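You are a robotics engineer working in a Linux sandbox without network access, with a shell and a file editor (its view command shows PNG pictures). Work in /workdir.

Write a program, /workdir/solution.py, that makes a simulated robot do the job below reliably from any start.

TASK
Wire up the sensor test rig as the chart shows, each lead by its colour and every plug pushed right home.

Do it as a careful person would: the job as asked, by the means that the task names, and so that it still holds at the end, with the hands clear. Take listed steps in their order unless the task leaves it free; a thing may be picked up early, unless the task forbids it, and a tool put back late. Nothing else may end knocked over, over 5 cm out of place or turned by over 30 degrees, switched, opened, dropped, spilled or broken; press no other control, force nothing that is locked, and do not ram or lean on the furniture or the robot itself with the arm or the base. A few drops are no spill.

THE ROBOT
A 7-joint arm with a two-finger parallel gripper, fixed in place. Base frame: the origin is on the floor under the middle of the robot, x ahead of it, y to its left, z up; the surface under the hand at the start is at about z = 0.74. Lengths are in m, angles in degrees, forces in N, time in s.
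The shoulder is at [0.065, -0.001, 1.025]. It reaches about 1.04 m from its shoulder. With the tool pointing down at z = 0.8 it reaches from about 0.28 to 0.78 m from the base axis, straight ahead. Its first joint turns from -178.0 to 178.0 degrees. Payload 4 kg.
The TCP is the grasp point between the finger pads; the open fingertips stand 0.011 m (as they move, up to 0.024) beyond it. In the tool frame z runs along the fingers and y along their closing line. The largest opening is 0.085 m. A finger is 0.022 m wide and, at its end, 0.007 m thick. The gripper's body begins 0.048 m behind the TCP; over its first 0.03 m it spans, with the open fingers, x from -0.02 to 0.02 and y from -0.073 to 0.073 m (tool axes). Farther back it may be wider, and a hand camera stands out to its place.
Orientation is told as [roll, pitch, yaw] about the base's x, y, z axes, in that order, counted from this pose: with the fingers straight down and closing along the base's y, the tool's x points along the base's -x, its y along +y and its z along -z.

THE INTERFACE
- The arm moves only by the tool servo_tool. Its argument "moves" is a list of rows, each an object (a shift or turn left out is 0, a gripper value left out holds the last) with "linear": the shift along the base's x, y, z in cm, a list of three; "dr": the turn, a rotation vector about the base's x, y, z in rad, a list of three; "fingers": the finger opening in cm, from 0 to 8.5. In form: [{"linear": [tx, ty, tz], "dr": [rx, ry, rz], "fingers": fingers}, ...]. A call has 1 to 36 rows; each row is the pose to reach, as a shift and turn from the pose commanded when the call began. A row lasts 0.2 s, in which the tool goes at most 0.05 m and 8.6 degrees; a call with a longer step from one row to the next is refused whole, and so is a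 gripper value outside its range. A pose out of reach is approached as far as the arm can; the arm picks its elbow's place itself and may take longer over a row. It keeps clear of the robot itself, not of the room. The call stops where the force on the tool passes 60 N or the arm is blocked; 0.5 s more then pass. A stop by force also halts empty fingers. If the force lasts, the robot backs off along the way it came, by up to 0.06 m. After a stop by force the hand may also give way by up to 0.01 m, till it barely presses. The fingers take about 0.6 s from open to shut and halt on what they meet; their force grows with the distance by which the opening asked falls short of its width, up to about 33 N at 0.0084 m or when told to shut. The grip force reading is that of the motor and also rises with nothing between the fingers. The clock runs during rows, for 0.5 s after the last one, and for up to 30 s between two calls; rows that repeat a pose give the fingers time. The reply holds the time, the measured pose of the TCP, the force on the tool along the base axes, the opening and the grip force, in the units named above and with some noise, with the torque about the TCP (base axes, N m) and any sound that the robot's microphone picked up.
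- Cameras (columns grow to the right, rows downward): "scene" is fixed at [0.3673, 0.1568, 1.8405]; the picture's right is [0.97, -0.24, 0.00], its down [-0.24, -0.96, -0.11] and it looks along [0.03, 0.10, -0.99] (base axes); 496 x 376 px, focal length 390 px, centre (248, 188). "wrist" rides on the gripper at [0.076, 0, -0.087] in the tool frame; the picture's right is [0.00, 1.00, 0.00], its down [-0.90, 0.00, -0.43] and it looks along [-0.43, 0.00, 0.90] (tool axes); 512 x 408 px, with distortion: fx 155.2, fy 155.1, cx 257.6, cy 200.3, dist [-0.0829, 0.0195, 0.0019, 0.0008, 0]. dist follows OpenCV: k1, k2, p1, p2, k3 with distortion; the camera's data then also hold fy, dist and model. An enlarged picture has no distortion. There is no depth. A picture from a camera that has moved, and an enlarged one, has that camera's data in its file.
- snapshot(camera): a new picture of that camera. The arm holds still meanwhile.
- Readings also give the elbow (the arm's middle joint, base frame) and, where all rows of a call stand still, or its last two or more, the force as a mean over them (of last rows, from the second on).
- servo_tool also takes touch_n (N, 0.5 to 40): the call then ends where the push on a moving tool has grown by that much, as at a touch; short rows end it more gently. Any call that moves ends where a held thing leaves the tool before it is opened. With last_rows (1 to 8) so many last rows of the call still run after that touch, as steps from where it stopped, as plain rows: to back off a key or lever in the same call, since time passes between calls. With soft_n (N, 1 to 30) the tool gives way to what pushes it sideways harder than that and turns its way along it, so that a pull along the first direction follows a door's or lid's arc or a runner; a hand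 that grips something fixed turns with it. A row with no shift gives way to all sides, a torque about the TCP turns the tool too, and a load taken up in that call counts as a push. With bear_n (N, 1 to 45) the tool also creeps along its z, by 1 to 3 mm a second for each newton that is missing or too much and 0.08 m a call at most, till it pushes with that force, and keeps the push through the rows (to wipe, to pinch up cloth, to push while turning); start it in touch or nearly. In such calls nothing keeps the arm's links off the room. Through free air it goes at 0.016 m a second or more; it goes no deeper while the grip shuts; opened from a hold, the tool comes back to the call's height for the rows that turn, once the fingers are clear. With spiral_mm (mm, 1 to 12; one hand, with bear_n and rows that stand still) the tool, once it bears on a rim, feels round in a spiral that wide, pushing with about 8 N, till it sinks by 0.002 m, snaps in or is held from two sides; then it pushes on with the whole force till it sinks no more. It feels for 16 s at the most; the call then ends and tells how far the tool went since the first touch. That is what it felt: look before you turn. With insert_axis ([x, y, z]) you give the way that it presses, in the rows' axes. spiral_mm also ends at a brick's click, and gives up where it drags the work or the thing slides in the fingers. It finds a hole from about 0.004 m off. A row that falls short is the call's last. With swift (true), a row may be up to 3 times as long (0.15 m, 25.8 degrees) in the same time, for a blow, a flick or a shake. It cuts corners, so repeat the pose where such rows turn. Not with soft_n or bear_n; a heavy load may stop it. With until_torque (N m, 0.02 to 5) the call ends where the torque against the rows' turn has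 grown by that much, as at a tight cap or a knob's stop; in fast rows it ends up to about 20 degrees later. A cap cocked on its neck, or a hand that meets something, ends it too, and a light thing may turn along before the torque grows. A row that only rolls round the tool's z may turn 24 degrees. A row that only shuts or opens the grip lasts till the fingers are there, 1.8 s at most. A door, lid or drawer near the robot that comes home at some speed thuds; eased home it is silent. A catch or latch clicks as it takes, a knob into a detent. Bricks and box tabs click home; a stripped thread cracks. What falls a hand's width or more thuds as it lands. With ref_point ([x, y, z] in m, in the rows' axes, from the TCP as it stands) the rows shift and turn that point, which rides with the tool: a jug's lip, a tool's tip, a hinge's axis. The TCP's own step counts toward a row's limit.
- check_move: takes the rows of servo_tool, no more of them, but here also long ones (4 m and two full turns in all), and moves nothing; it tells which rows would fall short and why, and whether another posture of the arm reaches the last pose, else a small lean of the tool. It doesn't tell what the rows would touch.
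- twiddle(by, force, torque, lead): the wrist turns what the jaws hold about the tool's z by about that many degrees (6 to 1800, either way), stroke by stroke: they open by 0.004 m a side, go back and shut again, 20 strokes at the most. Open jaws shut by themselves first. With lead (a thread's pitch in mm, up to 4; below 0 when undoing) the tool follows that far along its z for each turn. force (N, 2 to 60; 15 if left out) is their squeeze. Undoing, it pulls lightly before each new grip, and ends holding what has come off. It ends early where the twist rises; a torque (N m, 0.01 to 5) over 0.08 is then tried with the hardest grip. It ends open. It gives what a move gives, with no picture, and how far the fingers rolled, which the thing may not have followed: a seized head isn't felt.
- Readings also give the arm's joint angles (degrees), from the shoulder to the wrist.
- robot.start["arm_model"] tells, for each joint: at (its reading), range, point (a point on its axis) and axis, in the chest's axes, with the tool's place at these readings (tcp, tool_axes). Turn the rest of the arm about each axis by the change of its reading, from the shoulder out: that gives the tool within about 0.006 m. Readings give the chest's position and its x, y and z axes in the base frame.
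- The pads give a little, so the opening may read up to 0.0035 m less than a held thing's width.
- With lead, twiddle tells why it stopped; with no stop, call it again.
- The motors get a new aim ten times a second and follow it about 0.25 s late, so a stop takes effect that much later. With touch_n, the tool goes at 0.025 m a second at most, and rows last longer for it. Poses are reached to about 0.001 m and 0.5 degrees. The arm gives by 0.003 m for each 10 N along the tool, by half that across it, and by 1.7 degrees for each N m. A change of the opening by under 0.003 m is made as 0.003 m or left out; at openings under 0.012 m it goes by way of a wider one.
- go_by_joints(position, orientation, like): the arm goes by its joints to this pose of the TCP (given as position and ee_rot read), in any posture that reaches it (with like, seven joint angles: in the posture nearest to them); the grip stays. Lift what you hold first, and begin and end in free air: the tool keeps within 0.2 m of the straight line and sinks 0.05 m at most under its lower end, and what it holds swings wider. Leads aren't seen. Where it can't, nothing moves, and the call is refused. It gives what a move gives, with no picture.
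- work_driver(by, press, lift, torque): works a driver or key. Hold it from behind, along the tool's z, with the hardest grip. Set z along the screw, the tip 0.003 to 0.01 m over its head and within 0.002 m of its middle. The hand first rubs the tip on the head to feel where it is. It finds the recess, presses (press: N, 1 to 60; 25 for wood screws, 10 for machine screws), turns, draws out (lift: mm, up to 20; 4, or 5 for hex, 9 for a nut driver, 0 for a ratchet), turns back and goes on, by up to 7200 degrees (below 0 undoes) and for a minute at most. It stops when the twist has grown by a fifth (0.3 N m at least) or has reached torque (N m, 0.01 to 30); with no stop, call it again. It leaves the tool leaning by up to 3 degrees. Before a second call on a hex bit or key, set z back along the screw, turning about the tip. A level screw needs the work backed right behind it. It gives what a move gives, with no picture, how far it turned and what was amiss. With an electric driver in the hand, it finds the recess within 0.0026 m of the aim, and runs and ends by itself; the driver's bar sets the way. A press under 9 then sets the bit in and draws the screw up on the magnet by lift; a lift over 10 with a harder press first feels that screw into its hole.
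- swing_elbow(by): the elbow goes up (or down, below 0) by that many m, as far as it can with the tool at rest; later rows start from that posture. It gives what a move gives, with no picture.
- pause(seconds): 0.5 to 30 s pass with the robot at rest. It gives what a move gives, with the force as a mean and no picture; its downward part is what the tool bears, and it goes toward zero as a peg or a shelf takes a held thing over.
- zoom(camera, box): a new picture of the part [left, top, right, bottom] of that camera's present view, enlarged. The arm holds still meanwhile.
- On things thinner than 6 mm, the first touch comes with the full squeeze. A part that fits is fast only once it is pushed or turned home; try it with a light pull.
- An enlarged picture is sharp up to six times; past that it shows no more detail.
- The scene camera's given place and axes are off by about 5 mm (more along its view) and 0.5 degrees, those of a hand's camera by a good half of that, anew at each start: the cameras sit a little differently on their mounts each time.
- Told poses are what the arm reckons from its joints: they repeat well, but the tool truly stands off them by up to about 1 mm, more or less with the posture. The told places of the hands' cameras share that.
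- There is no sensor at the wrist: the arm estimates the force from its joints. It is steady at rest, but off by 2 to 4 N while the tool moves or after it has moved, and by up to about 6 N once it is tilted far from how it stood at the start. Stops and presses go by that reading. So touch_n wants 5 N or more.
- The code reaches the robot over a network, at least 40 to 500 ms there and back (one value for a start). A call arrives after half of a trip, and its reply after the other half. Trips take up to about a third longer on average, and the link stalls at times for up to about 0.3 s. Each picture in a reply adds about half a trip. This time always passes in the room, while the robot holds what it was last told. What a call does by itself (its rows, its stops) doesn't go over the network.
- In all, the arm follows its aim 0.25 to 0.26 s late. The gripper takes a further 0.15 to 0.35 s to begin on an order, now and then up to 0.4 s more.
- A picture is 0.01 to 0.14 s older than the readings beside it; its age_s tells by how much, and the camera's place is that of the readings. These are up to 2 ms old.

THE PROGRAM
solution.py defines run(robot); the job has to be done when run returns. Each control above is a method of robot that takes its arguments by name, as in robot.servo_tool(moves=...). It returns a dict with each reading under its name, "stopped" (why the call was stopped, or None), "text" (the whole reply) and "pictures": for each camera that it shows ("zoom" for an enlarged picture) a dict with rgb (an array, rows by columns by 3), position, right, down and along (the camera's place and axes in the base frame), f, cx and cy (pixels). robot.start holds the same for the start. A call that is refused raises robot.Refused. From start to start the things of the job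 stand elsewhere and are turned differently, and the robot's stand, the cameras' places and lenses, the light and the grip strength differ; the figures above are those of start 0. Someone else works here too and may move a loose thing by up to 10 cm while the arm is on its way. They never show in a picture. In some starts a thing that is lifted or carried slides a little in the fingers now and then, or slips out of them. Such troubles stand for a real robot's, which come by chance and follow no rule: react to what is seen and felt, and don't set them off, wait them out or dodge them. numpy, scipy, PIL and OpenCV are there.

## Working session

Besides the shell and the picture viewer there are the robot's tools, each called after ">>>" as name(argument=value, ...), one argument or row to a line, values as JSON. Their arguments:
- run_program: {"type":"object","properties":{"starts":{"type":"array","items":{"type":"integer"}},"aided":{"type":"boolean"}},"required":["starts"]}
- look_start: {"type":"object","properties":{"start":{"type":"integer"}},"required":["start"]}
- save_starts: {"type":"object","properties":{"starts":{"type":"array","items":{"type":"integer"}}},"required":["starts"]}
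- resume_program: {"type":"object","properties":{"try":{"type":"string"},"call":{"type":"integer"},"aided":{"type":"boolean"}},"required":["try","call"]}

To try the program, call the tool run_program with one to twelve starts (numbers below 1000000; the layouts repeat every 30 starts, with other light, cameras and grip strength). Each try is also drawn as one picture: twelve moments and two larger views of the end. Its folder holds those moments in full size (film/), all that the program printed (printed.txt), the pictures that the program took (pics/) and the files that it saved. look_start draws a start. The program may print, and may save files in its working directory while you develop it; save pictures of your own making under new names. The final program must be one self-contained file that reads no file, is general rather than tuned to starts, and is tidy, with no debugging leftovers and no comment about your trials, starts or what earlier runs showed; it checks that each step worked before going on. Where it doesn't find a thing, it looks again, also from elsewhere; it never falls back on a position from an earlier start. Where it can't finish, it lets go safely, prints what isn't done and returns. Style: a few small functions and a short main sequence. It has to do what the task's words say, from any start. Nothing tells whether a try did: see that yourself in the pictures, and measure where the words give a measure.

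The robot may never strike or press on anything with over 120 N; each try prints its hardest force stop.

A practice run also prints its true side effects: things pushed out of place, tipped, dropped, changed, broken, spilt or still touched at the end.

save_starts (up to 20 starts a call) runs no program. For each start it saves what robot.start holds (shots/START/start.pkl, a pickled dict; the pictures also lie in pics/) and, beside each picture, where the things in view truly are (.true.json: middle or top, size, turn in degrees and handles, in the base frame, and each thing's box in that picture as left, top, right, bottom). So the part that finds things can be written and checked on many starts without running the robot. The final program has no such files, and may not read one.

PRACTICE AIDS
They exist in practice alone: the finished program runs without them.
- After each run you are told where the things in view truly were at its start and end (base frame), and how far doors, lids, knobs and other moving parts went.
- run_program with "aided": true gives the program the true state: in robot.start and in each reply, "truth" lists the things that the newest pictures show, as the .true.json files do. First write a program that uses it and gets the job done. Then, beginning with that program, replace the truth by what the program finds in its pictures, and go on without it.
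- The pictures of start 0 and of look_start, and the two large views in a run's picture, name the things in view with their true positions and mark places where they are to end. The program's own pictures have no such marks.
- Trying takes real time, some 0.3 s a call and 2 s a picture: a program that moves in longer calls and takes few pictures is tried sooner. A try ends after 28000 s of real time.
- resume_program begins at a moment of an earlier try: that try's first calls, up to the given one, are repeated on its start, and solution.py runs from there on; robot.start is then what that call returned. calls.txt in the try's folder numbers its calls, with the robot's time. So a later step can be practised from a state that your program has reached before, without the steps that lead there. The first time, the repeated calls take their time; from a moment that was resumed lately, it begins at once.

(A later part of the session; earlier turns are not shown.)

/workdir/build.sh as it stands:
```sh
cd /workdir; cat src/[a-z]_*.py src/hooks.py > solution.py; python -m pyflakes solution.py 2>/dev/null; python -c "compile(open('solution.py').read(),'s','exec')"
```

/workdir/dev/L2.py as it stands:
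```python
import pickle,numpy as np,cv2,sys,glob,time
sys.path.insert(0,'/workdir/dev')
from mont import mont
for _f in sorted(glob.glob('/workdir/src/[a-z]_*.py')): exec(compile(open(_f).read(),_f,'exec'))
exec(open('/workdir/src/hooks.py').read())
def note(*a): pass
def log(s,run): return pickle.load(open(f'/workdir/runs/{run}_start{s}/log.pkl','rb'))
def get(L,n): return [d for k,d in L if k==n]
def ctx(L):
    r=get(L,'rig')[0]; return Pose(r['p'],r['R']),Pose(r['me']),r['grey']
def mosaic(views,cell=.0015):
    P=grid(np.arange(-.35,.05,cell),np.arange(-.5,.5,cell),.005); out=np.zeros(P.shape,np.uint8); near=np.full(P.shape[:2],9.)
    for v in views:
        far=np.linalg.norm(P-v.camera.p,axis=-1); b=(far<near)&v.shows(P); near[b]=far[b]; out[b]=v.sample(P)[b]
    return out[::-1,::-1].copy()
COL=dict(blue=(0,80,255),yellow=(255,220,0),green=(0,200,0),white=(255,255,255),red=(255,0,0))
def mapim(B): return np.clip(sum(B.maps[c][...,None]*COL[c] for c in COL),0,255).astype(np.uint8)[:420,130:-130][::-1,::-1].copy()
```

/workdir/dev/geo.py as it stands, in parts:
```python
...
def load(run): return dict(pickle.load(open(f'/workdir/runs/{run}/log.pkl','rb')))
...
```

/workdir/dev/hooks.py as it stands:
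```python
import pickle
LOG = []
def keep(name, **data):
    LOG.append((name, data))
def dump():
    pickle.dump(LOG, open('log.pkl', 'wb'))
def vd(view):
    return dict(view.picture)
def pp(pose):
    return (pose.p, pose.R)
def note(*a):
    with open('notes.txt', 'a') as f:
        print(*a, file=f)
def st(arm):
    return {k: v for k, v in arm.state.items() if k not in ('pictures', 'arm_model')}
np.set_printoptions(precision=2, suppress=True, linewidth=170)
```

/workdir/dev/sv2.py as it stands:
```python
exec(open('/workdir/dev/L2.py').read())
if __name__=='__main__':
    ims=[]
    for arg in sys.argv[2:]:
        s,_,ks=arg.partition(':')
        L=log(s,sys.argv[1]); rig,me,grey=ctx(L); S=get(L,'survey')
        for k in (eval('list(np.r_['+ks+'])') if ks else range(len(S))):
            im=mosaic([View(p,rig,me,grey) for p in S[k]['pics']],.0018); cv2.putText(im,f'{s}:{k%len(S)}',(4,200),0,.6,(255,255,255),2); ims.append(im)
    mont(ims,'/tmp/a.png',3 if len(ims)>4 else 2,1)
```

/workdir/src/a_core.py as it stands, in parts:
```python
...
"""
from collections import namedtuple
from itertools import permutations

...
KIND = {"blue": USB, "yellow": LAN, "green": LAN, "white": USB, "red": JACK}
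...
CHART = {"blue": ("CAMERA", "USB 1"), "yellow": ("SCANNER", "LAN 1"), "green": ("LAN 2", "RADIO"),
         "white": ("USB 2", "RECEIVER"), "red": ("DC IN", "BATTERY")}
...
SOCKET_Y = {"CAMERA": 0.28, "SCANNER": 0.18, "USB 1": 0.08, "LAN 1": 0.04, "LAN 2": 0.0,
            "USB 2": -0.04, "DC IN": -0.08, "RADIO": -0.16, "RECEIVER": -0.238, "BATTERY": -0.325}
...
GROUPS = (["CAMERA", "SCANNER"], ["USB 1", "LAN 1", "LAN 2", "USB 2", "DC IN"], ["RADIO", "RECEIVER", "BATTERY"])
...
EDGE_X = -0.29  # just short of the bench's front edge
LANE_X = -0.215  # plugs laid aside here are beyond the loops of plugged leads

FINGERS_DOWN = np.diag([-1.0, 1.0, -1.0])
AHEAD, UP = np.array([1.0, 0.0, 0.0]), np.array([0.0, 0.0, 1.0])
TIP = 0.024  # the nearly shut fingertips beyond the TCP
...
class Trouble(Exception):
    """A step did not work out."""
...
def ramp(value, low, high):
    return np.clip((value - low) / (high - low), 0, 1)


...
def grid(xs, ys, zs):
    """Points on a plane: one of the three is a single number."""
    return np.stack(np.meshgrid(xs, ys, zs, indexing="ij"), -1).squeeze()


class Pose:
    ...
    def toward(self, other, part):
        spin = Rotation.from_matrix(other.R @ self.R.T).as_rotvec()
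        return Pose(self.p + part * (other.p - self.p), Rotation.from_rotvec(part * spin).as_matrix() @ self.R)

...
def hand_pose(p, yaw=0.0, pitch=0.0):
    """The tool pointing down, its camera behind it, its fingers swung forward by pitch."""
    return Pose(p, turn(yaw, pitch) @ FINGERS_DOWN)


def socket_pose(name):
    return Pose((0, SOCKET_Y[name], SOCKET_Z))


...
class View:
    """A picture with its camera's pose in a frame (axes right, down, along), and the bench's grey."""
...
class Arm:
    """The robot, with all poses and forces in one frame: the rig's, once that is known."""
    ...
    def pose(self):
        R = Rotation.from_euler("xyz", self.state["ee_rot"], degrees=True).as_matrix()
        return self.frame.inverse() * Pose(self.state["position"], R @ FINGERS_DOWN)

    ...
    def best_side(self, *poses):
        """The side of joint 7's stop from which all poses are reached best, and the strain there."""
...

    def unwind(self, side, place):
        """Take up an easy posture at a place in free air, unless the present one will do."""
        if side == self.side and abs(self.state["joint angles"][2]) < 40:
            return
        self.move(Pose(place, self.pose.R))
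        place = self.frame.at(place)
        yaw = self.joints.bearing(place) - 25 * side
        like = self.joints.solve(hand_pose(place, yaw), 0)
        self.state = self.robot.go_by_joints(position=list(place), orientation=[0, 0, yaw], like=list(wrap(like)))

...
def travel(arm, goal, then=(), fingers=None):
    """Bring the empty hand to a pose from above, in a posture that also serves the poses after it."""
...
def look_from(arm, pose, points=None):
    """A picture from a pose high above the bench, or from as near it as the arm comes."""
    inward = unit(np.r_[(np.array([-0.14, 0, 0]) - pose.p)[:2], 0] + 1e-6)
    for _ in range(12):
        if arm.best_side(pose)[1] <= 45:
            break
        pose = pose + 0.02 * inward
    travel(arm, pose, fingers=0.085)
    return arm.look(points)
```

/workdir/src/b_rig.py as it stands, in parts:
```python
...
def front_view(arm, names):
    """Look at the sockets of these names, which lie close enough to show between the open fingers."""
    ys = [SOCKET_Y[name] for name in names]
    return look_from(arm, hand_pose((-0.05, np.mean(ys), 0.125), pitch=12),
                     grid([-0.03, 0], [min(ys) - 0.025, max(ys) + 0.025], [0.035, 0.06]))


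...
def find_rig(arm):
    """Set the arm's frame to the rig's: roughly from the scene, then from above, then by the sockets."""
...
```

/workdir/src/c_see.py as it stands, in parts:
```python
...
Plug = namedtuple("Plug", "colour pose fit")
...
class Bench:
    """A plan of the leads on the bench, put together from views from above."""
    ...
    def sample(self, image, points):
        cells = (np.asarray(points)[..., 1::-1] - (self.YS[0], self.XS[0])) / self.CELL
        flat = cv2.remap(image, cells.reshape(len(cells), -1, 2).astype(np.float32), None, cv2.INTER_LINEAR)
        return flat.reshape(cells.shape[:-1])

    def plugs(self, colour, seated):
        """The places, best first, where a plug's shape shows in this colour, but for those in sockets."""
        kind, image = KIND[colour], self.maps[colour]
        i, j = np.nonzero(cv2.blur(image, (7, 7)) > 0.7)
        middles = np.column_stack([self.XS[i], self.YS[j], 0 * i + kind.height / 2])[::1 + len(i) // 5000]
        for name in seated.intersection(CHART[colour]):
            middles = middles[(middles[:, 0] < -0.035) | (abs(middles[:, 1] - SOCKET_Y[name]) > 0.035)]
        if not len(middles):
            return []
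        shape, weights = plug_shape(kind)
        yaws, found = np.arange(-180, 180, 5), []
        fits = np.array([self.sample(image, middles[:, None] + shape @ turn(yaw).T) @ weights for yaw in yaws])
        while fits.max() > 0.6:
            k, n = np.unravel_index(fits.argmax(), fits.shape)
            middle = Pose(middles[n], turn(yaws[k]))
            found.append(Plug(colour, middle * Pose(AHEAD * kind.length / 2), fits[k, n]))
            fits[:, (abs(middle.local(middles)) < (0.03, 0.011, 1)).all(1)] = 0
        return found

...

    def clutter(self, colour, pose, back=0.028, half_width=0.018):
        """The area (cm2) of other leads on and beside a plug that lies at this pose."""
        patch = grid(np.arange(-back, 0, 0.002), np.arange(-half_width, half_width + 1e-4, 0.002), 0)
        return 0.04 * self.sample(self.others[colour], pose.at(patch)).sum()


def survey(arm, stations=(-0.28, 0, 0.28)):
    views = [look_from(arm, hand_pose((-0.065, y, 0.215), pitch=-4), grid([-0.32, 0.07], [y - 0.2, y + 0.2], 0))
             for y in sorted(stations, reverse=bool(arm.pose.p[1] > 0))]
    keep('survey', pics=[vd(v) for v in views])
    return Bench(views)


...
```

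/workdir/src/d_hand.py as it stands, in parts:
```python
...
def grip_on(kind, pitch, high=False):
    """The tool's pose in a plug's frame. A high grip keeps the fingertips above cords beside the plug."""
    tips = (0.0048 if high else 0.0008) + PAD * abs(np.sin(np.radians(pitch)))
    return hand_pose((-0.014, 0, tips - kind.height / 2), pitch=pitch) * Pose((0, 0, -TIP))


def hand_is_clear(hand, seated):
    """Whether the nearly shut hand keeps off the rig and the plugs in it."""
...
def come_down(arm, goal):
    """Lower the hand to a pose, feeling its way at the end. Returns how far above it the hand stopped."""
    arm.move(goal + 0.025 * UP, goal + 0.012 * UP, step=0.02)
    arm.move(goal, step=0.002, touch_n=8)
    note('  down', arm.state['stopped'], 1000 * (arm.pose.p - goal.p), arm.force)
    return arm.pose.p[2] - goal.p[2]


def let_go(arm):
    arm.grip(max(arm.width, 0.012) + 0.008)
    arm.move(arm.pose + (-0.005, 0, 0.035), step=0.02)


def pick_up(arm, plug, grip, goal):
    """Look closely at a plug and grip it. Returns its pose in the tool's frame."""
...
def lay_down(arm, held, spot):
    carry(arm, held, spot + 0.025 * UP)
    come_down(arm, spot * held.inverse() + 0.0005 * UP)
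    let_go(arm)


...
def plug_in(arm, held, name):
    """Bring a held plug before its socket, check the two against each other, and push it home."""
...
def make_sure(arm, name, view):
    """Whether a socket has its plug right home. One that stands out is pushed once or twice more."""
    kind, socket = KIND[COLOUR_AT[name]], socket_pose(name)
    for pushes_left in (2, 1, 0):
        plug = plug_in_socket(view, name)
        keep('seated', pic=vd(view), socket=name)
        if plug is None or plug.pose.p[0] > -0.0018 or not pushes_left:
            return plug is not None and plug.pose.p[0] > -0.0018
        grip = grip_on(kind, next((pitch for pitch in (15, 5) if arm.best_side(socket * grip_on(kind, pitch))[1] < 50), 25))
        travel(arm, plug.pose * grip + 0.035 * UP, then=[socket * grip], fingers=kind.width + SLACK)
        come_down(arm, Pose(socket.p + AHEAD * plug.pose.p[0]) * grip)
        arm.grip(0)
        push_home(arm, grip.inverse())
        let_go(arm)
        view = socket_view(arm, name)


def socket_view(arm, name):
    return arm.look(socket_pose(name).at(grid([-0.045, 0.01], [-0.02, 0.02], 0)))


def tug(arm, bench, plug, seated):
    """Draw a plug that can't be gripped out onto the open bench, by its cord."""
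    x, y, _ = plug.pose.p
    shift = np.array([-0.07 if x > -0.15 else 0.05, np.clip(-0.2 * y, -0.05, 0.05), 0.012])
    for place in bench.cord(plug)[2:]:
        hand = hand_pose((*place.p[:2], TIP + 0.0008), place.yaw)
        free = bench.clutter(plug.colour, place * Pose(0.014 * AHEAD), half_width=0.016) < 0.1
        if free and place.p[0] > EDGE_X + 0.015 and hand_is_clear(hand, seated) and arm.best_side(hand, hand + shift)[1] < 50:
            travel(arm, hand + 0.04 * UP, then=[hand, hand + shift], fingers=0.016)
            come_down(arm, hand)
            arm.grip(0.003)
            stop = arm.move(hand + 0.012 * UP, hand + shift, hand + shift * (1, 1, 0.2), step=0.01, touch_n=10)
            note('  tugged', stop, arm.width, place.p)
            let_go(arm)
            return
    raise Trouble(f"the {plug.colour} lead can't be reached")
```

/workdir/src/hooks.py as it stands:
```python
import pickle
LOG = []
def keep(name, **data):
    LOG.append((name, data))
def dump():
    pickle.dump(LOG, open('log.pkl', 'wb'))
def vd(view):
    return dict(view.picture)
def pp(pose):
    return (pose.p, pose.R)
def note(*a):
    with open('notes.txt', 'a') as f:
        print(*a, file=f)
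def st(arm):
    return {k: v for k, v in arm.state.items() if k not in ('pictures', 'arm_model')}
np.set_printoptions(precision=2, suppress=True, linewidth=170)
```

View /tmp/a.png

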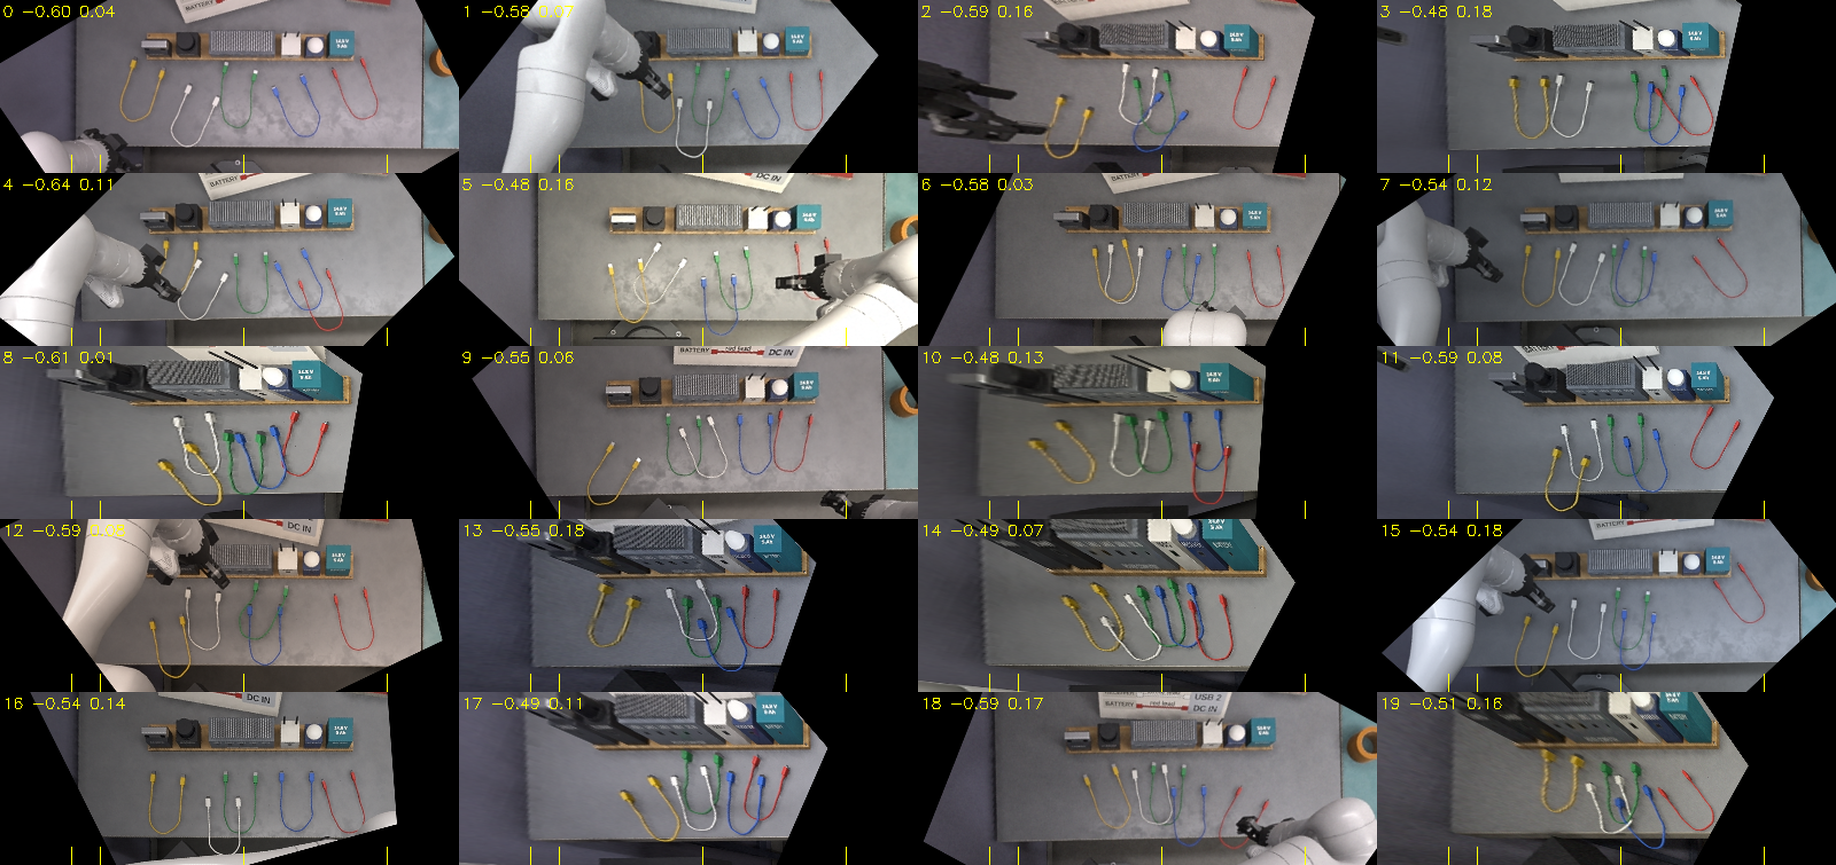

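```bash
cd /workdir; python - <<'E'
s=open('src/a_core.py').read()
s=s.replace("from itertools import permutations","from itertools import combinations, permutations").replace("from collections import namedtuple","from collections import Counter, namedtuple")
s=s.replace("LANE_X = -0.215  # plugs laid aside here are beyond the loops of plugged leads\n","SLOTS = np.arange(-0.44, 0.5, 0.02)  # where along the bench a lead may be laid\n")
s=s.replace('''    def unwind(self''','''    def reaches(self, *poses):
        return self.best_side(*poses)[1] <= 45

    def unwind(self''').replace("if arm.best_side(pose)[1] <= 45:","if arm.reaches(pose):")
open('src/a_core.py','w').write(s)
s=open('src/c_see.py').read()
s=s.replace("def survey(arm, stations=(-0.28, 0, 0.28)):","def survey(arm, stations):").replace("[y - 0.2, y + 0.2]","[y - 0.18, y + 0.18]")
s=s.replace("while fits.max() > 0.6","while fits.max() > 0.4 and len(found) < 2")
open('src/c_see.py','w').write(s)
s=open('src/d_hand.py').read()
s=s.replace("arm.best_side(socket * grip_on(kind, pitch))[1] < 50","arm.reaches(socket * grip_on(kind, pitch))")
s=s[:s.index("def tug(")]+'''# ---------------------------------------------------------------- handling cords

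def cord_grips(bench, plug, seated):
    """Hand poses that pinch a plug's cord where it lies free, by their number along it."""
    grips = {}
    for number, place in enumerate(bench.cord(plug)):
        hand = hand_pose((*place.p[:2], TIP + 0.0008), place.yaw)
        shows = bench.sample(bench.maps[plug.colour], [place.p])[0] > 0.5 and place.p[0] > EDGE_X
        if shows and bench.clutter(plug.colour, place * Pose(0.014 * AHEAD), 0.014) < 0.1 and hand_is_clear(hand, seated):
            grips[number] = hand
    return grips


def haul(arm, way):
    """Pinch a cord at the first pose and let it go at the last; if it catches, bring it back."""
    travel(arm, way[0] + 0.04 * UP, then=way, fingers=0.016)
    come_down(arm, way[0])
    arm.grip(0)
    note('  cord', arm.width)
    if not 0.002 < arm.width < 0.005:
        raise Trouble("the fingers did not close on the cord")
    stop = arm.move(*way[1:], step=0.015, touch_n=9)
    note('  hauled', stop, arm.width, arm.force, 1000 * arm.pose.p)
    if arm.width < 0.002:
        raise Trouble("the cord slipped out of the fingers")
    if np.linalg.norm(arm.pose.p - way[-1].p) > 0.02:
        arm.move(way[0] + 0.005 * UP, step=0.015, touch_n=9)
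        raise Trouble("the cord caught on something")
    let_go(arm)


def swing_up(hand, toward):
    """Poses that raise the middle of a lead till it hangs free, over plugs that lie this far from it."""
    arc = [hand + toward * (1 - np.cos(angle)) + 0.19 * np.sin(angle) * UP for angle in np.radians([0, 25, 55, 90])]
    return arc + [arc[-1] + 0.07 * UP]


def lift_across(arm, bench, ends, seated, y):
    """Lift a lead by its middle and lay it down at y, its plugs toward the rig. False if that can't be done."""
    plugs = np.mean([end.place for end in ends], axis=0)
    options = [(abs(number - 32), hand, end.side) for end in ends if end.plug
               for number, hand in cord_grips(bench, end.plug, seated).items() if number > 27]
    for _, grip, side in sorted(options, key=lambda option: option[0])[::2]:
        for forward, x, flip in product((0.85, 0.4), (-0.265, -0.235), (0, 180)):
            start, end = hand_pose(grip.p, grip.yaw + flip), hand_pose((x, y, TIP + 0.004), 90 * side + flip)
            way = swing_up(start, forward * (plugs - grip.p) * (1, 1, 0)) + swing_up(end, 0.19 * AHEAD)[::-1]
            if arm.reaches(way[0], way[-1], way[4], way[5], way[4].toward(way[5], 0.5)):
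                note(' lift', 1000 * grip.p[:2], round(start.yaw), '->', x, round(y, 2), 't', arm.state['time_s'])
                haul(arm, way)
                return True
    return False


def tug(arm, bench, plug, seated):
    """Draw a plug that can't be gripped out onto the open bench, by its cord."""
    x, y, _ = plug.pose.p
    shift = np.array([-0.07 if x > -0.15 else 0.06, np.clip(-0.2 * y, -0.05, 0.05), 0.003])
    for number, hand in cord_grips(bench, plug, seated).items():
        if number > 1 and arm.reaches(hand, hand + shift):
            note(' tug', plug.colour, 1000 * plug.pose.p[:2], number)
            return haul(arm, [hand, hand + 0.015 * UP, hand + shift + 0.015 * UP, hand + shift])
    raise Trouble(f"the {plug.colour} lead can't be reached")


'''
open('src/d_hand.py','w').write(s)
s=open('src/a_core.py').read().replace("combinations, permutations","combinations, permutations, product"); open('src/a_core.py','w').write(s)
s=open('src/c_see.py').read()
s=s.replace("def clutter(self, colour, pose, back=0.028, half_width=0.018):","def clutter(self, colour, pose, half_width=0.018):").replace("np.arange(-back, 0, 0.002)","np.arange(-0.028, 0, 0.002)")
open('src/c_see.py','w').write(s)
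E
cat > src/e_plan.py <<'E'
# ---------------------------------------------------------------- what to do next

End = namedtuple("End", "side socket plug place")
Move = namedtuple("Move", "cost plug goal socket")


def under_loop(place, colour):
    """Whether a plug at this place would come to lie under that lead's loop."""
    left, right = (SOCKET_Y[name] for name in CHART[colour])
    return place[0] > 0.41 * (left - right) - 0.255 and right - 0.028 < place[1] < left + 0.028


def middle_of(colour):
    return np.mean([SOCKET_Y[name] for name in CHART[colour]])


def laid_at(y):
    """Where the plugs come to lie if a lead is laid down at y."""
    return [np.array([-0.07, y + offset, 0]) for offset in (0.035, -0.035)]


def tangles(places, above):
    """The best order for plugging leads, and how badly they would then be hooked round each other."""
    clash = {(first, later): (later in above[first]) + 2 * any(under_loop(place, first) for place in places[later])
             for first, later in permutations(places, 2)}
    return min((sum(clash[pair] for pair in combinations(order, 2)), sum(clash[order[0], later] for later in order[1:]), order)
               for order in permutations(places))


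def choose_lead(bench, loose, slots, lifts):
    """The lead to take next, and the y at which to lay it aside, or None if it is to be plugged in."""
    places = {colour: [plug.pose.p for plug in plugs] for colour, plugs in loose.items()}
    above = {colour: bench.lying_on(plugs) & set(loose) for colour, plugs in loose.items()}
    cords = {colour: np.array(places[colour] + [pose.p for plug in plugs for pose in bench.cord(plug)])
             for colour, plugs in loose.items()}
    cost, blocked, order = tangles(places, above)
    note('above', {k: v for k, v in above.items() if v}, cost, blocked, order)
    options = [(cost, order[0], None)]
    for colour, y in product([colour for colour in loose if blocked and lifts[colour] < 4], slots):
        gaps = {other: abs(cords[other][:, 1] - y).min() for other in loose if other != colour}
        after = {other: above[other] - {colour} | ({colour} if gap < 0.065 else set()) for other, gap in gaps.items()}
        effort = 0.2 + 1.5 * len(above[colour]) + 0.3 * abs(y - middle_of(colour)) + 0.3 * ramp(min(gaps.values()), 0.09, 0.03)
        options.append((tangles({**places, colour: laid_at(y)}, {**after, colour: set()})[0] + effort, colour, y))
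    return min(options, key=lambda option: option[0])[1:]


def ends_of(bench, plugs, seated):
    """A lead's left and right end, matched to its sockets so that its legs don't cross."""
    names = CHART[plugs[0].colour]
    ends = [(plug, plug.pose.p) for plug in plugs] + [(None, bench.cord(plugs[0])[-1].p)]
    if seated.intersection(names):
        ends = [(None, socket_pose(name).p) if name in seated else ends[0] for name in names]
    else:
        leftward = sum(plug.pose.R[:, 1] for plug in plugs) + (0, 0.5, 0)
        ends = sorted(ends[:2], key=lambda end: -end[1] @ leftward)
    return [End(side, name, *end) for side, name, end in zip((1, -1), names, ends)]


def possible_moves(bench, ends, seated, forward):
    """Moves of a lead's plugs, best first: into a socket if the cord allows it, else to a clear spot on the way."""
    moves = []
    for end, partner in permutations(ends):
        if end.plug is None:
            continue
        colour, socket = end.plug.colour, socket_pose(end.socket)
        aim = np.array([0.5, end.place[1], 0]) if forward else socket.p
        awkward = min(1, bench.clutter(colour, end.plug.pose))

        def strain(goal):
            apart = goal - partner.place
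            return 100 * max(0, 0.045 - end.side * apart[1], np.linalg.norm(apart[:2]) - 0.285)

        if not forward and (partner.socket in seated or not strain(socket.p)):
            moves.append(Move(awkward - 10 + np.linalg.norm(socket.p - partner.place), end.plug, socket, end.socket))
        for spot in grid(np.arange(-0.18, -0.05, 0.025), np.arange(-0.44, 0.5, 0.01), KIND[colour].height / 2).reshape(-1, 3):
            if strain(spot) < 3 and np.linalg.norm(spot - end.place) > 0.015:
                gain = abs(end.place - aim)[:2].sum() - abs(spot - aim)[:2].sum()
                crowd = (0.3 if forward else 3) * bench.clutter(colour, Pose(spot), 0.024)
                moves.append(Move(awkward + strain(spot) + crowd - 8 * gain, end.plug, Pose(spot), None))
    return sorted(moves, key=lambda move: move.cost)


def choose_grip(arm, move, seated, high=False):
    """A grip with which the arm can make this move, or None."""
    for pitch in (0, 5, -5) if high else (15, 5, 25) if move.socket else (15, 5, -5, 25, -15, -25):
        grip = grip_on(KIND[move.plug.colour], pitch, high)
        way = [move.plug.pose.toward(move.goal, part) * grip for part in (0, 1, 0.5)]
        if hand_is_clear(way[0], seated) and (move.socket or hand_is_clear(way[1], seated)) and arm.reaches(*way):
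            return grip
    return None


def make_move(arm, move, grip):
    """Take a plug to its goal; if that goes wrong, put it back."""
    note(' move', move.plug.colour, 1000 * move.plug.pose.p[:2], round(move.plug.pose.yaw), '->', move.socket or 1000 * move.goal.p[:2], 'cost', round(float(move.cost), 1), 'pitch', round(-grip.pitch), 't', arm.state['time_s'])
    held = pick_up(arm, move.plug, grip, move.goal)
    origin = arm.pose * held
    try:
        if move.socket:
            plug_in(arm, held, move.socket)
        else:
            lay_down(arm, held, move.goal)
    except Trouble:
        if arm.width > 0.005:
            lay_down(arm, held, origin)
        raise


def move_a_plug(arm, bench, moves, seated, setbacks):
    """Make the best move that the arm can make; after setbacks try a high grip, and then the cord."""
    plug = moves[0].plug
    covered = bench.clutter(plug.colour, plug.pose, 0.003) > 0.15
    high = bench.clutter(plug.colour, plug.pose) > 0.15 or setbacks % 4 == 2
    if not covered and setbacks % 4 != 3:
        for move in [move for move in moves if move.plug is plug and not (high and move.socket)][:30]:
            grip = choose_grip(arm, move, seated, high)
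            if grip is not None:
                make_move(arm, move, grip)
                if move.socket and make_sure(arm, move.socket, socket_view(arm, move.socket)):
                    seated.add(move.socket)
                return
    tug(arm, bench, plug, seated)


def lies_badly(arm, bench, ends, seated):
    """Whether a loose lead is far from its sockets, under a plugged one, or has a plug that is hard to grip."""
    if not all(end.plug for end in ends):
        return True
    colour = ends[0].plug.colour
    return (min(abs(end.place[1] - SOCKET_Y[end.socket]) for end in ends) > 0.2
            or any(under_loop(end.place, other) for end in ends for other in bench.lying_on([end.plug]))
            or any(bench.clutter(colour, end.plug.pose, 0.003) > 0.15 for end in ends)
            or any(choose_grip(arm, Move(0, end.plug, end.plug.pose, None), seated) is None for end in ends))


def slot_before_sockets(bench, colour, slots):
    def cost(y):
        return 10 * max(0.07, abs(y - middle_of(colour))) + sum(bench.clutter(colour, Pose(p), 0.024) for p in laid_at(y))

    return min(slots, key=cost)


# ---------------------------------------------------------------- the job

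def inspect(arm, seated):
    """Look at all sockets, and note which have their plugs right home."""
    views = [front_view(arm, names) for names in GROUPS]
    seated.clear()
    seated.update([name for view, names in zip(views, GROUPS) for name in names if make_sure(arm, name, view)])


def find_loose(arm, seated):
    """A plan of the bench and the loose plugs on it; if they don't add up, look again from elsewhere."""
    bench = survey(arm, (-0.34, -0.1, 0.14, 0.38))
    found = {colour: bench.plugs(colour, seated) for colour in CHART}
    if any(sum(plug.fit > 0.68 for plug in found[colour]) != len(set(names) - seated) for colour, names in CHART.items()):
        note('AGAIN', ' '.join(f"{c[0]}{p.fit:.2f}" for c in found for p in found[c]))
        inspect(arm, seated)
        bench = survey(arm, (-0.45, -0.22, 0.02, 0.26, 0.47))
        found = {colour: bench.plugs(colour, seated) for colour in CHART}
    loose = {colour: found[colour][:len(set(names) - seated)] for colour, names in CHART.items()}
    note('loose', ' '.join(f"{c[0]}{p.fit:.2f}({1000 * p.pose.p[0]:.0f},{1000 * p.pose.p[1]:.0f},{p.pose.yaw:.0f})" for c in loose for p in loose[c]))
    return bench, {colour: plugs for colour, plugs in loose.items() if plugs}


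def wire_up(arm, seated):
    """Move leads and plugs until all are home, or until that has been tried long enough."""
    slots = [y for y in SLOTS if arm.reaches(hand_pose((-0.05, y - 0.04, 0.27)))]
    lifts, setbacks = Counter(), Counter()
    for _ in range(45):
        bench, loose = find_loose(arm, seated)
        loose = {colour: plugs for colour, plugs in loose.items() if setbacks[colour] < 8}
        if not loose:
            return
        begun = [colour for colour in loose if seated.intersection(CHART[colour])]
        colour, y = (begun[0], None) if begun else choose_lead(bench, loose, slots, lifts)
        ends, aside = ends_of(bench, loose[colour], seated), y is not None
        if not begun and not aside and lifts[colour] < 4 and (setbacks[colour] % 4 == 2 or lies_badly(arm, bench, ends, seated)):
            y = slot_before_sockets(bench, colour, slots)
        note('LEAD', colour, aside, y and round(y, 2))
        try:
            lifts[colour] += y is not None
            if y is None or not lift_across(arm, bench, ends, seated, y):
                move_a_plug(arm, bench, possible_moves(bench, ends, seated, aside), seated, setbacks[colour])
            setbacks[colour] = 0
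        except Trouble as trouble:
            print("Trying again:", trouble)
            note(' TROUBLE', trouble)
            setbacks[colour] += 1
            let_go(arm)


def run(robot):
    arm, seated = Arm(robot), set()
    try:
        find_rig(arm)
        wire_up(arm, seated)
        inspect(arm, seated)
    except (Trouble, robot.Refused) as trouble:
        print("Stopped:", trouble)
    finally:
        dump()
    let_go(arm)
    missing = [name for name in SOCKET_Y if name not in seated]
    print("Not plugged in: " + ", ".join(missing) if missing else "All ten plugs are home.")


E
sh build.sh
cat > dev/t15.py <<'E'
exec(open('/workdir/dev/L2.py').read())
D=pickle.load(open('/workdir/dev/plans.pkl','rb'))
class Rb: pass
class Fake:
    def __init__(s,B,loose):
        s.above={c:B.lying_on(p) for c,p in loose.items()}; s.cords={id(p):B.cord(p) for c in loose for p in loose[c]}
    def lying_on(s,plugs): return s.above[plugs[0].colour]
    def cord(s,p): return s.cords[id(p)]
def haul(arm,way): pass
for s,d in D.items():
    t=time.time()
    rb=Rb(); rb.start=pickle.load(open(f'/workdir/shots/{s}/start.pkl','rb')); arm=Arm(rb); arm.frame=Pose(d['p'],d['R'])
    B=Bench([View(p,arm.frame,Pose(d['me']),d['grey']) for p in d['pics']])
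    loose={c:B.plugs(c,set())[:2] for c in CHART}
    slots = [y for y in SLOTS if arm.reaches(hand_pose((-0.05, y - 0.04, 0.27)))]
    can=''.join(c[0].upper() if lift_across(arm,B,ends_of(B,loose[c],set()),set(),.4) else '-' for c in CHART)
    bad=''.join(c[0] if lies_badly(arm,B,ends_of(B,loose[c],set()),set()) else '-' for c in CHART)
    F=Fake(B,loose); out=[]; lifts=Counter(); KEEP=[]
    while loose:
        c,y=choose_lead(F,loose,slots,lifts)
        if y is None:
            n=sum(under_loop(p.pose.p,c) for o in loose if o!=c for p in loose[o]); out.append(c[0]+'!'*n+'^'*len(F.above[c]&set(loose))); KEEP.append(loose.pop(c))
        else:
            out.append(f"{c[0]}{'^'*len(F.above[c]&set(loose))}@{y:.2f}"); lifts[c]+=1; KEEP.append(loose[c]); loose[c]=[Plug(c,Pose(p),1) for p in laid_at(y)]; F.above[c]=set()
            for p,k in zip(loose[c],(1,-1)): F.cords[id(p)]=[Pose((-.2,y+k*u,0)) for u in (0,.03,.055)]
            for o in loose:
                if o!=c: F.above[o]=F.above[o]-{c}|({c} if min(abs(q.p[1]-y) for p in loose[o] for q in F.cord(p))<.055 else set())
    print(s,round(slots[0],2),can,bad,' '.join(out),round(time.time()-t,1))
E
python dev/t15.py
```

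```text
0 -0.3 BYGWR by-wr b@0.46 g r w b@-0.04 y b 1.9
1 -0.26 BYG-R b-g-- b@0.32 w@-0.24 g w r y b 1.9
2 -0.2 --GWR b--w- r g@0.48 b@0.20 w b g y 1.7
3 -0.28 BYG-R b-gw- w@0.44 y r@0.36 g@-0.02 b g r w 1.9
4 -0.12 BYGW- b---- b@0.40 g@0.00 r g w y b 1.8
5 -0.3 --G-R ---w- b@0.42 g r y@0.30 w y b 1.8
7 -0.28 BYGWR b--w- b^@0.44 g r w y b 1.8
8 -0.3 B--WR b--w- b@0.34 g r y@0.46 w b y 1.7
13 -0.22 -YGWR ---w- b@0.46 g^@0.16 r w g y b 1.8
15 -0.22 --GW- ---wr b@0.48 g r w y b 2.2
19 -0.26 -YG-R b--w- w^@0.36 y b r@-0.24 g r w 1.8
```

```bash
cd /workdir; python - <<'E'
s=open('src/e_plan.py').read()
s=s.replace("    options = [(cost, order[0], None)]\n","    options = [(np.inf, order[0], None)]\n")
s=s.replace('''        effort = 0.2 + 1.5 * len(above[colour]) + 0.3 * abs(y - middle_of(colour)) + 0.3 * ramp(min(gaps.values()), 0.09, 0.03)
        options.append((tangles({**places, colour: laid_at(y)}, {**after, colour: set()})[0] + effort, colour, y))
''','''        left = tangles({**places, colour: laid_at(y)}, {**after, colour: set()})[0]
        if left < cost:
            effort = 10 * len(above[colour]) + 0.3 * abs(y - middle_of(colour)) + 0.4 * ramp(min(gaps.values()), 0.09, 0.03)
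            options.append((left + effort, colour, y))
''')
open('src/e_plan.py','w').write(s)
E
sh build.sh; python dev/t15.py
```

```text
0 -0.3 BYGWR by-wr b@0.46 g r w b@-0.04 y b 1.8
1 -0.26 BYG-R b-g-- b@0.32 w@-0.24 g w r y b 1.8
2 -0.2 --GWR b--w- r g@0.48 b@0.20 w b g y 1.8
3 -0.28 BYG-R b-gw- w@0.44 y r@0.36 g@-0.02 b g r w 1.9
4 -0.12 BYGW- b---- b@0.40 g@0.00 r g w y b 1.8
5 -0.3 --G-R ---w- b@0.42 g r y@0.30 w y b 1.9
7 -0.28 BYGWR b--w- w@0.44 g@-0.18 y b g r w 1.8
8 -0.3 B--WR b--w- b@0.34 g r y@0.46 w b y 1.7
13 -0.22 -YGWR ---w- b@0.46 w@0.12 g@0.00 r g w y b 1.9
15 -0.22 --GW- ---wr b@0.48 g r w y b 2.3
19 -0.26 -YG-R b--w- b@0.34 g@0.48 r w g y b 1.8
```

>>> run_program(
  starts=[1,2,3,5,13],
  aided=true,
)

```text
start 1: the program ran to its end; ended at 1332 s after 418 calls; force stops 0; side effects: none; picture: runs/013_start1/film.png
truly, at the start (base frame, m): blue lead middle [0.532, 0.064, 0.743]; blue plug middle [0.526, 0.188, 0.744], turned -22.0 degrees; blue plug middle [0.623, 0.149, 0.744], turned -22.0 degrees; yellow lead middle [0.297, 0.344, 0.743]; yellow plug middle [0.336, 0.464, 0.746], turned -42.0 degrees; yellow plug middle [0.413, 0.394, 0.746], turned -42.0 degrees; green lead middle [0.433, 0.236, 0.743]; green plug middle [0.497, 0.345, 0.746], turned -55.0 degrees; green plug middle [0.557, 0.26, 0.746], turned -55.0 degrees; white lead middle [0.316, 0.196, 0.742]; white plug middle [0.37, 0.308, 0.744], turned -50.0 degrees; white plug middle [0.436, 0.228, 0.745], turned -50.0 degrees; red lead middle [0.664, -0.026, 0.743]; red plug middle [0.704, 0.092, 0.745], turned -43.0 degrees; red plug middle [0.78, 0.021, 0.745], turned -43.0 degrees
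truly, at the end (base frame, m): blue lead middle [0.327, 0.405, 0.764]; blue plug middle [0.329, 0.549, 0.782], turned -45.0 degrees; blue plug middle [0.471, 0.407, 0.782], turned -45.0 degrees; yellow lead middle [0.371, 0.354, 0.761]; yellow plug middle [0.402, 0.48, 0.782], turned -45.0 degrees; yellow plug middle [0.501, 0.381, 0.782], turned -45.0 degrees; green lead middle [0.508, 0.22, 0.761]; green plug middle [0.53, 0.353, 0.782], turned -45.0 degrees; green plug middle [0.643, 0.24, 0.782], turned -45.0 degrees; white lead middle [0.552, 0.18, 0.762]; white plug middle [0.556, 0.322, 0.782], turned -45.0 degrees; white plug middle [0.696, 0.182, 0.782], turned -45.0 degrees; red lead middle [0.602, 0.139, 0.765]; red plug middle [0.584, 0.294, 0.782], turned -45.0 degrees; red plug middle [0.757, 0.121, 0.782], turned -45.0 degrees; wiring chart middle [0.73, 0.564, 0.873], turned -54.0 degrees
All ten plugs are home.

start 2: the program ran to its end; ended at 3552 s after 1160 calls; force stops 0; side effects: none; picture: runs/013_start2/film.png
truly, at the start (base frame, m): blue lead middle [0.383, 0.146, 0.743]; blue plug middle [0.487, 0.215, 0.745], turned -80.0 degrees; blue plug middle [0.503, 0.11, 0.744], turned -82.0 degrees; yellow lead middle [0.15, 0.35, 0.742]; yellow plug middle [0.239, 0.44, 0.746], turned -69.0 degrees; yellow plug middle [0.276, 0.343, 0.746], turned -69.0 degrees; green lead middle [0.448, 0.176, 0.745]; green plug middle [0.467, 0.299, 0.746], turned -35.0 degrees; green plug middle [0.558, 0.244, 0.746], turned -35.0 degrees; white lead middle [0.415, 0.256, 0.743]; white plug middle [0.476, 0.364, 0.744], turned -54.0 degrees; white plug middle [0.537, 0.28, 0.744], turned -54.0 degrees; red lead middle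 [0.684, -0.03, 0.743]; red plug middle [0.761, 0.068, 0.745], turned -63.0 degrees; red plug middle [0.808, -0.025, 0.745], turned -63.0 degrees
truly, at the end (base frame, m): blue lead middle [0.364, 0.369, 0.761]; blue plug middle [0.365, 0.514, 0.782], turned -45.0 degrees; blue plug middle [0.506, 0.372, 0.782], turned -45.0 degrees; yellow lead middle [0.15, 0.35, 0.742]; yellow plug middle [0.239, 0.44, 0.746], turned -69.0 degrees; yellow plug middle [0.276, 0.343, 0.746], turned -69.0 degrees; green lead middle [0.085, 0.515, 0.743]; green plug middle [0.129, 0.625, 0.746], turned -57.0 degrees; green plug middle [0.192, 0.572, 0.746], turned -28.0 degrees; white lead middle [0.594, 0.036, 0.745]; white plug middle [0.622, 0.149, 0.745], turned -36.0 degrees; white plug middle [0.679, 0.119, 0.745], turned -34.0 degrees; red lead middle [0.638, 0.105, 0.76]; red plug middle [0.62, 0.259, 0.782], turned -44.0 degrees; red plug middle [0.793, 0.086, 0.782], turned -45.0 degrees; red log book middle [1.092, 0.223, 0.749], turned -53.0 degrees
Trying again: the cord slipped out of the fingers
Trying again: the plug has slid in the fingers
Trying again: the plug has slid in the fingers
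Trying again: the plug has slid in the fingers
Trying again: the plug has slid in the fingers
Trying again: the plug has slid in the fingers
Trying again: the plug has slid in the fingers
Trying again: the plug has slid in the fingers
Trying again: the plug has slid in the fingers
Trying again: the plug has slid in the fingers
Trying again: the plug has slid in the fingers
Trying again: the plug has slid in the fingers
Trying again: the plug has slid in the fingers
Trying again: the plug has slid in the fingers
Trying again: the plug has slid in the fingers
Trying again: the plug has slid in the fingers
Trying again: the plug has slid in the fingers
Trying again: the plug has slid in the fingers
Trying again: the plug has slid in the fingers
Trying again: the plug has slid in the fingers
Trying again: the plug has slid in the fingers
Trying again: the plug has slid in the fingers
Trying again: the plug has slid in the fingers
Trying again: the plug has slid in the fingers
Trying again: the plug has slid in the fingers
Not plugged in: SCANNER, LAN 1, LAN 2, USB 2, RADIO

start 3: the program ran to its end; ended at 2683 s after 834 calls; force stops 1, the hardest at 60 N; side effects: none; picture: runs/013_start3/film.png
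truly, at the start (base frame, m): blue lead middle [0.312, -0.34, 0.743]; blue plug middle [0.431, -0.301, 0.744], turned -95.0 degrees; blue plug middle [0.418, -0.406, 0.744], turned -97.0 degrees; yellow lead middle [0.341, 0.109, 0.743]; yellow plug middle [0.457, 0.16, 0.746], turned -91.0 degrees; yellow plug middle [0.455, 0.056, 0.746], turned -91.0 degrees; green lead middle [0.362, -0.292, 0.744]; green plug middle [0.467, -0.248, 0.746], turned -81.0 degrees; green plug middle [0.483, -0.351, 0.746], turned -81.0 degrees; white lead middle [0.342, -0.016, 0.743]; white plug middle [0.464, 0.005, 0.744], turned -105.0 degrees; white plug middle [0.438, -0.095, 0.744], turned -105.0 degrees; red lead middle [0.335, -0.441, 0.745]; red plug middle [0.416, -0.329, 0.748], turned -55.0 degrees; red plug middle [0.452, -0.448, 0.745], turned -60.0 degrees
truly, at the end (base frame, m): blue lead middle [0.418, 0.006, 0.762]; blue plug middle [0.521, 0.105, 0.782], turned -90.0 degrees; blue plug middle [0.521, -0.095, 0.782], turned -90.0 degrees; yellow lead middle [0.39, -0.03, 0.752]; yellow plug middle [0.524, 0.005, 0.782], turned -90.0 degrees; yellow plug middle [0.474, -0.121, 0.746], turned -114.0 degrees; green lead middle [0.418, -0.236, 0.76]; green plug middle [0.524, -0.175, 0.782], turned -90.0 degrees; green plug middle [0.524, -0.335, 0.782], turned -90.0 degrees; white lead middle [0.44, -0.299, 0.766]; white plug middle [0.521, -0.413, 0.782], turned -90.0 degrees; white plug middle [0.521, -0.215, 0.781], turned -90.0 degrees; red lead middle [0.424, -0.377, 0.766]; red plug middle [0.521, -0.255, 0.782], turned -90.0 degrees; red plug middle [0.521, -0.5, 0.782], turned -90.0 degrees; wiring chart middle [0.816, -0.217, 0.873], turned -84.0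 degrees
Trying again: the cord slipped out of the fingers
Trying again: the fingers did not close on the blue plug's sides
Trying again: the fingers did not close on the blue plug's sides
Trying again: something is in the way of the fingers at the blue plug
Trying again: the cord slipped out of the fingers
Trying again: the fingers did not close on the cord
Trying again: the fingers did not close on the cord
Trying again: the fingers did not close on the cord
Trying again: the fingers did not close on the cord
Trying again: the fingers did not close on the cord
Trying again: the fingers did not close on the cord
Trying again: the fingers did not close on the cord
Trying again: the fingers did not close on the cord
Not plugged in: LAN 1

start 5: the program ran to its end; ended at 2006 s after 611 calls; force stops 0; side effects: none; picture: runs/013_start5/film.png
truly, at the start (base frame, m): blue lead middle [0.252, -0.232, 0.743]; blue plug middle [0.361, -0.171, 0.744], turned -86.0 degrees; blue plug middle [0.368, -0.275, 0.744], turned -85.0 degrees; yellow lead middle [0.297, 0.078, 0.744]; yellow plug middle [0.402, 0.149, 0.746], turned -79.0 degrees; yellow plug middle [0.42, 0.047, 0.746], turned -82.0 degrees; green lead middle [0.341, -0.286, 0.743]; green plug middle [0.445, -0.215, 0.746], turned -80.0 degrees; green plug middle [0.463, -0.318, 0.746], turned -80.0 degrees; white lead middle [0.358, 0.007, 0.743]; white plug middle [0.481, -0.009, 0.744], turned -122.0 degrees; white plug middle [0.426, -0.097, 0.744], turned -122.0 degrees; red lead middle [0.377, -0.56, 0.743]; red plug middle [0.481, -0.491, 0.745], turned -81.0 degrees; red plug middle [0.497, -0.594, 0.745], turned -81.0 degrees
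truly, at the end (base frame, m): blue lead middle [0.417, 0.006, 0.764]; blue plug middle [0.521, 0.105, 0.782], turned -90.0 degrees; blue plug middle [0.521, -0.095, 0.782], turned -90.0 degrees; yellow lead middle [0.414, -0.068, 0.762]; yellow plug middle [0.524, 0.005, 0.782], turned -90.0 degrees; yellow plug middle [0.524, -0.135, 0.782], turned -90.0 degrees; green lead middle [0.415, -0.257, 0.76]; green plug middle [0.524, -0.175, 0.782], turned -90.0 degrees; green plug middle [0.524, -0.335, 0.782], turned -90.0 degrees; white lead middle [0.398, -0.126, 0.753]; white plug middle [0.483, -0.013, 0.744], turned -79.0 degrees; white plug middle [0.521, -0.215, 0.782], turned -90.0 degrees; red lead middle [0.425, -0.377, 0.764]; red plug middle [0.521, -0.255, 0.782], turned -90.0 degrees; red plug middle [0.521, -0.5, 0.782], turned -90.0 degrees; wiring chart middle [0.806, -0.25, 0.873], turned -101.0 degrees
Trying again: the cord slipped out of the fingers
Trying again: the cord slipped out of the fingers
All ten plugs are home.

start 13: the program ran to its end; ended at 2087 s after 611 calls; force stops 0; side effects: none; picture: runs/013_start13/film.png
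truly, at the start (base frame, m): blue lead middle [0.464, -0.001, 0.744]; blue plug middle [0.466, 0.121, 0.745], turned -28.0 degrees; blue plug middle [0.561, 0.08, 0.744], turned -26.0 degrees; yellow lead middle [0.234, 0.354, 0.743]; yellow plug middle [0.329, 0.437, 0.746], turned -73.0 degrees; yellow plug middle [0.359, 0.338, 0.746], turned -73.0 degrees; green lead middle [0.438, 0.095, 0.743]; green plug middle [0.486, 0.208, 0.746], turned -50.0 degrees; green plug middle [0.557, 0.14, 0.746], turned -43.0 degrees; white lead middle [0.464, 0.144, 0.743]; white plug middle [0.467, 0.27, 0.744], turned -31.0 degrees; white plug middle [0.561, 0.219, 0.744], turned -23.0 degrees; red lead middle [0.593, -0.017, 0.743]; red plug middle [0.65, 0.094, 0.745], turned -52.0 degrees; red plug middle [0.714, 0.012, 0.745], turned -52.0 degrees; wiring chart middle [0.686, 0.482, 0.873], turned -33.0 degrees
truly, at the end (base frame, m): blue lead middle [0.362, 0.299, 0.764]; blue plug middle [0.365, 0.443, 0.782], turned -45.0 degrees; blue plug middle [0.506, 0.301, 0.782], turned -45.0 degrees; yellow lead middle [0.411, 0.244, 0.761]; yellow plug middle [0.438, 0.374, 0.782], turned -45.0 degrees; yellow plug middle [0.537, 0.275, 0.782], turned -45.0 degrees; green lead middle [0.545, 0.112, 0.761]; green plug middle [0.565, 0.247, 0.782], turned -45.0 degrees; green plug middle [0.678, 0.134, 0.782], turned -45.0 degrees; white lead middle [0.588, 0.072, 0.763]; white plug middle [0.591, 0.216, 0.782], turned -45.0 degrees; white plug middle [0.731, 0.076, 0.782], turned -45.0 degrees; red lead middle [0.637, 0.035, 0.76]; red plug middle [0.62, 0.188, 0.781], turned -45.0 degrees; red plug middle [0.793, 0.015, 0.782], turned -45.0 degrees; red log book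 middle [1.092, 0.152, 0.749], turned -53.0 degrees
Trying again: the cord slipped out of the fingers
Trying again: the plug has slid in the fingers
Trying again: the plug has slid in the fingers
Trying again: the plug has slid in the fingers
Trying again: the plug has slid in the fingers
All ten plugs are home.
```

```bash
cd /workdir; for s in 1 2 3 5 13; do echo "== $s"; grep -E " lift|hauled| cord " runs/013_start$s/notes.txt | grep -v TROUBLE | sed -E 's/; the commanded pose is now the measured one//; s/stopped in //' | tr '\n' ' ' | sed 's/ lift/\nlift/g' | head -9 | cut -c1-190; echo; done; python dev/sv2.py 013 2:3:6 13:2:8 3:0:9
```

```text
== 1

lift [-279.2  -233.89] 106 -> -0.265 0.32 t 94.2   cord 0.0033   hauled None 0.0024 [0.56 2.12 0.9 ] [-265.66  320.25   27.06] 
lift [-274.33  -14.57] -42 -> -0.265 -0.24 t 270.6   cord 0.0033   hauled None 0.0033 [-0.92  0.21  1.4 ] [-265.02 -239.77   27.86] 

== 2

lift [-263.57  -28.09] 97 -> -0.265 0.48 t 317.4   cord 0.0031   hauled None 0.0031 [-0.    2.12  1.9 ] [-263.99  479.43   27.83] 
lift [-226.67   76.52] 65 -> -0.265 -0.2 t 494.1   cord 0.0036   hauled None 0.0012 [0.85 0.42 1.1 ] [-265.23 -200.18   28.13] 
lift [-215.64   20.29] 78 -> -0.265 0.12 t 821.1   cord 0.0036   hauled None 0.0031 [0.92 1.2  0.8 ] [-265.13  119.65   27.73] 
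lift [-276.   -224.38] 84 -> -0.265 -0.2 t 1133.2   cord 0.0031   hauled None 0.0029 [0.49 1.06 3.1 ] [-265.94 -199.61   27.83] 
lift [-270.63 -241.96] 90 -> -0.265 -0.2 t 1378.0   cord 0.0031   hauled None 0.0029 [ 0.35 -0.07  2.5 ] [-265.09 -199.89   27.33] 
lift [-269.88 -236.6 ] 83 -> -0.265 -0.2 t 1621.2   cord 0.0036   hauled None 0.0036 [1.2  1.63 2.5 ] [-265.3  -200.25   27.63] 

== 3

lift [-261.85 -290.62] 98 -> -0.265 0.44 t 335.4   cord 0.0031   hauled None 0.0031 [0.4 0.5 0.9] [-265.27  439.29   27.73] 
lift [-245.24  -94.43] 70 -> -0.265 0.42 t 448.1   cord 0.0031   hauled None 0.0031 [ 0.5 -0.   1.3] [-265.71  420.1    28.13] 
lift [-289.15 -143.84] 58 -> -0.265 0.42 t 557.2   cord 0.0031   hauled None 0.0 [ 2.6  -0.91  5.  ] [-264.71  420.79   29.03] 
lift [-287.93  392.92] -65 -> -0.265 0.0 t 1024.5   cord 0.0027   hauled None 0.0027 [-0.7  0.3  1.4] [-264.87   -0.11   28.13]   cord 0.0031   hauled None 0.0031 [ 0.2  0.6 -0.4] [-208.41  
lift [-278.73  443.59] 80 -> -0.265 -0.28 t 1842.7   cord 0.0027   hauled None 0.0008 [-0.3  1.1  1.4] [-265.33 -279.41   27.83]   cord 0.0066   cord 0.0066   cord 0.0066   cord 0.0062   cor

== 5

lift [-274.82    8.41] 36 -> -0.265 0.42 t 180.3   cord 0.0027   hauled row 34: the held thing left the tool 0.0 [ 1.5 -0.4 -0.6] [-183.47  419.6   183.13] 
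lift [-256.31  310.21] -147 -> -0.235 0.32 t 725.0   cord 0.0032   hauled None 0.0008 [-1.2  0.   1.7] [-235.53  318.98   28.03] 

== 13

lift [-289.44  -54.16] 63 -> -0.265 0.46 t 134.1   cord 0.0026   hauled None 0.0026 [ 1.63 -0.49 -0.4 ] [-265.12  459.58   27.65] 
lift [-221.12  -18.54] 93 -> -0.265 0.12 t 266.6   cord 0.0033   hauled None 0.0033 [ 1.13 -0.85  0.9 ] [-265.72  120.03   27.75] 
lift [-277.48  -11.15] 85 -> -0.265 0.0 t 358.9   cord 0.0033   hauled None 0.0003 [-0.   1.7 -0.1] [-265.04    0.45   27.85] 
lift [-273.35  119.93] 82 -> -0.265 -0.16 t 750.2   cord 0.0033   hauled None 0.0033 [ 2.83 -2.4   2.9 ] [-265.06 -159.71   28.05] 
lift [-261.37 -197.86] 82 -> -0.265 -0.16 t 1092.9   cord 0.0033   hauled None 0.0033 [ 2.62 -0.49  0.5 ] [-264.71 -159.49   27.15] 
lift [-263.18 -190.57] 82 -> -0.265 -0.16 t 1354.7   cord 0.0033   hauled None 0.0033 [ 0.42  0.99 -0.3 ] [-265.48 -159.42   27.35] 
lift [-280.9   457.31] 83 -> -0.265 0.18 t 1822.7   cord 0.0033   hauled None 0.0026 [ 1.84  0.   -0.9 ] [-264.96  179.92   27.95] 
```

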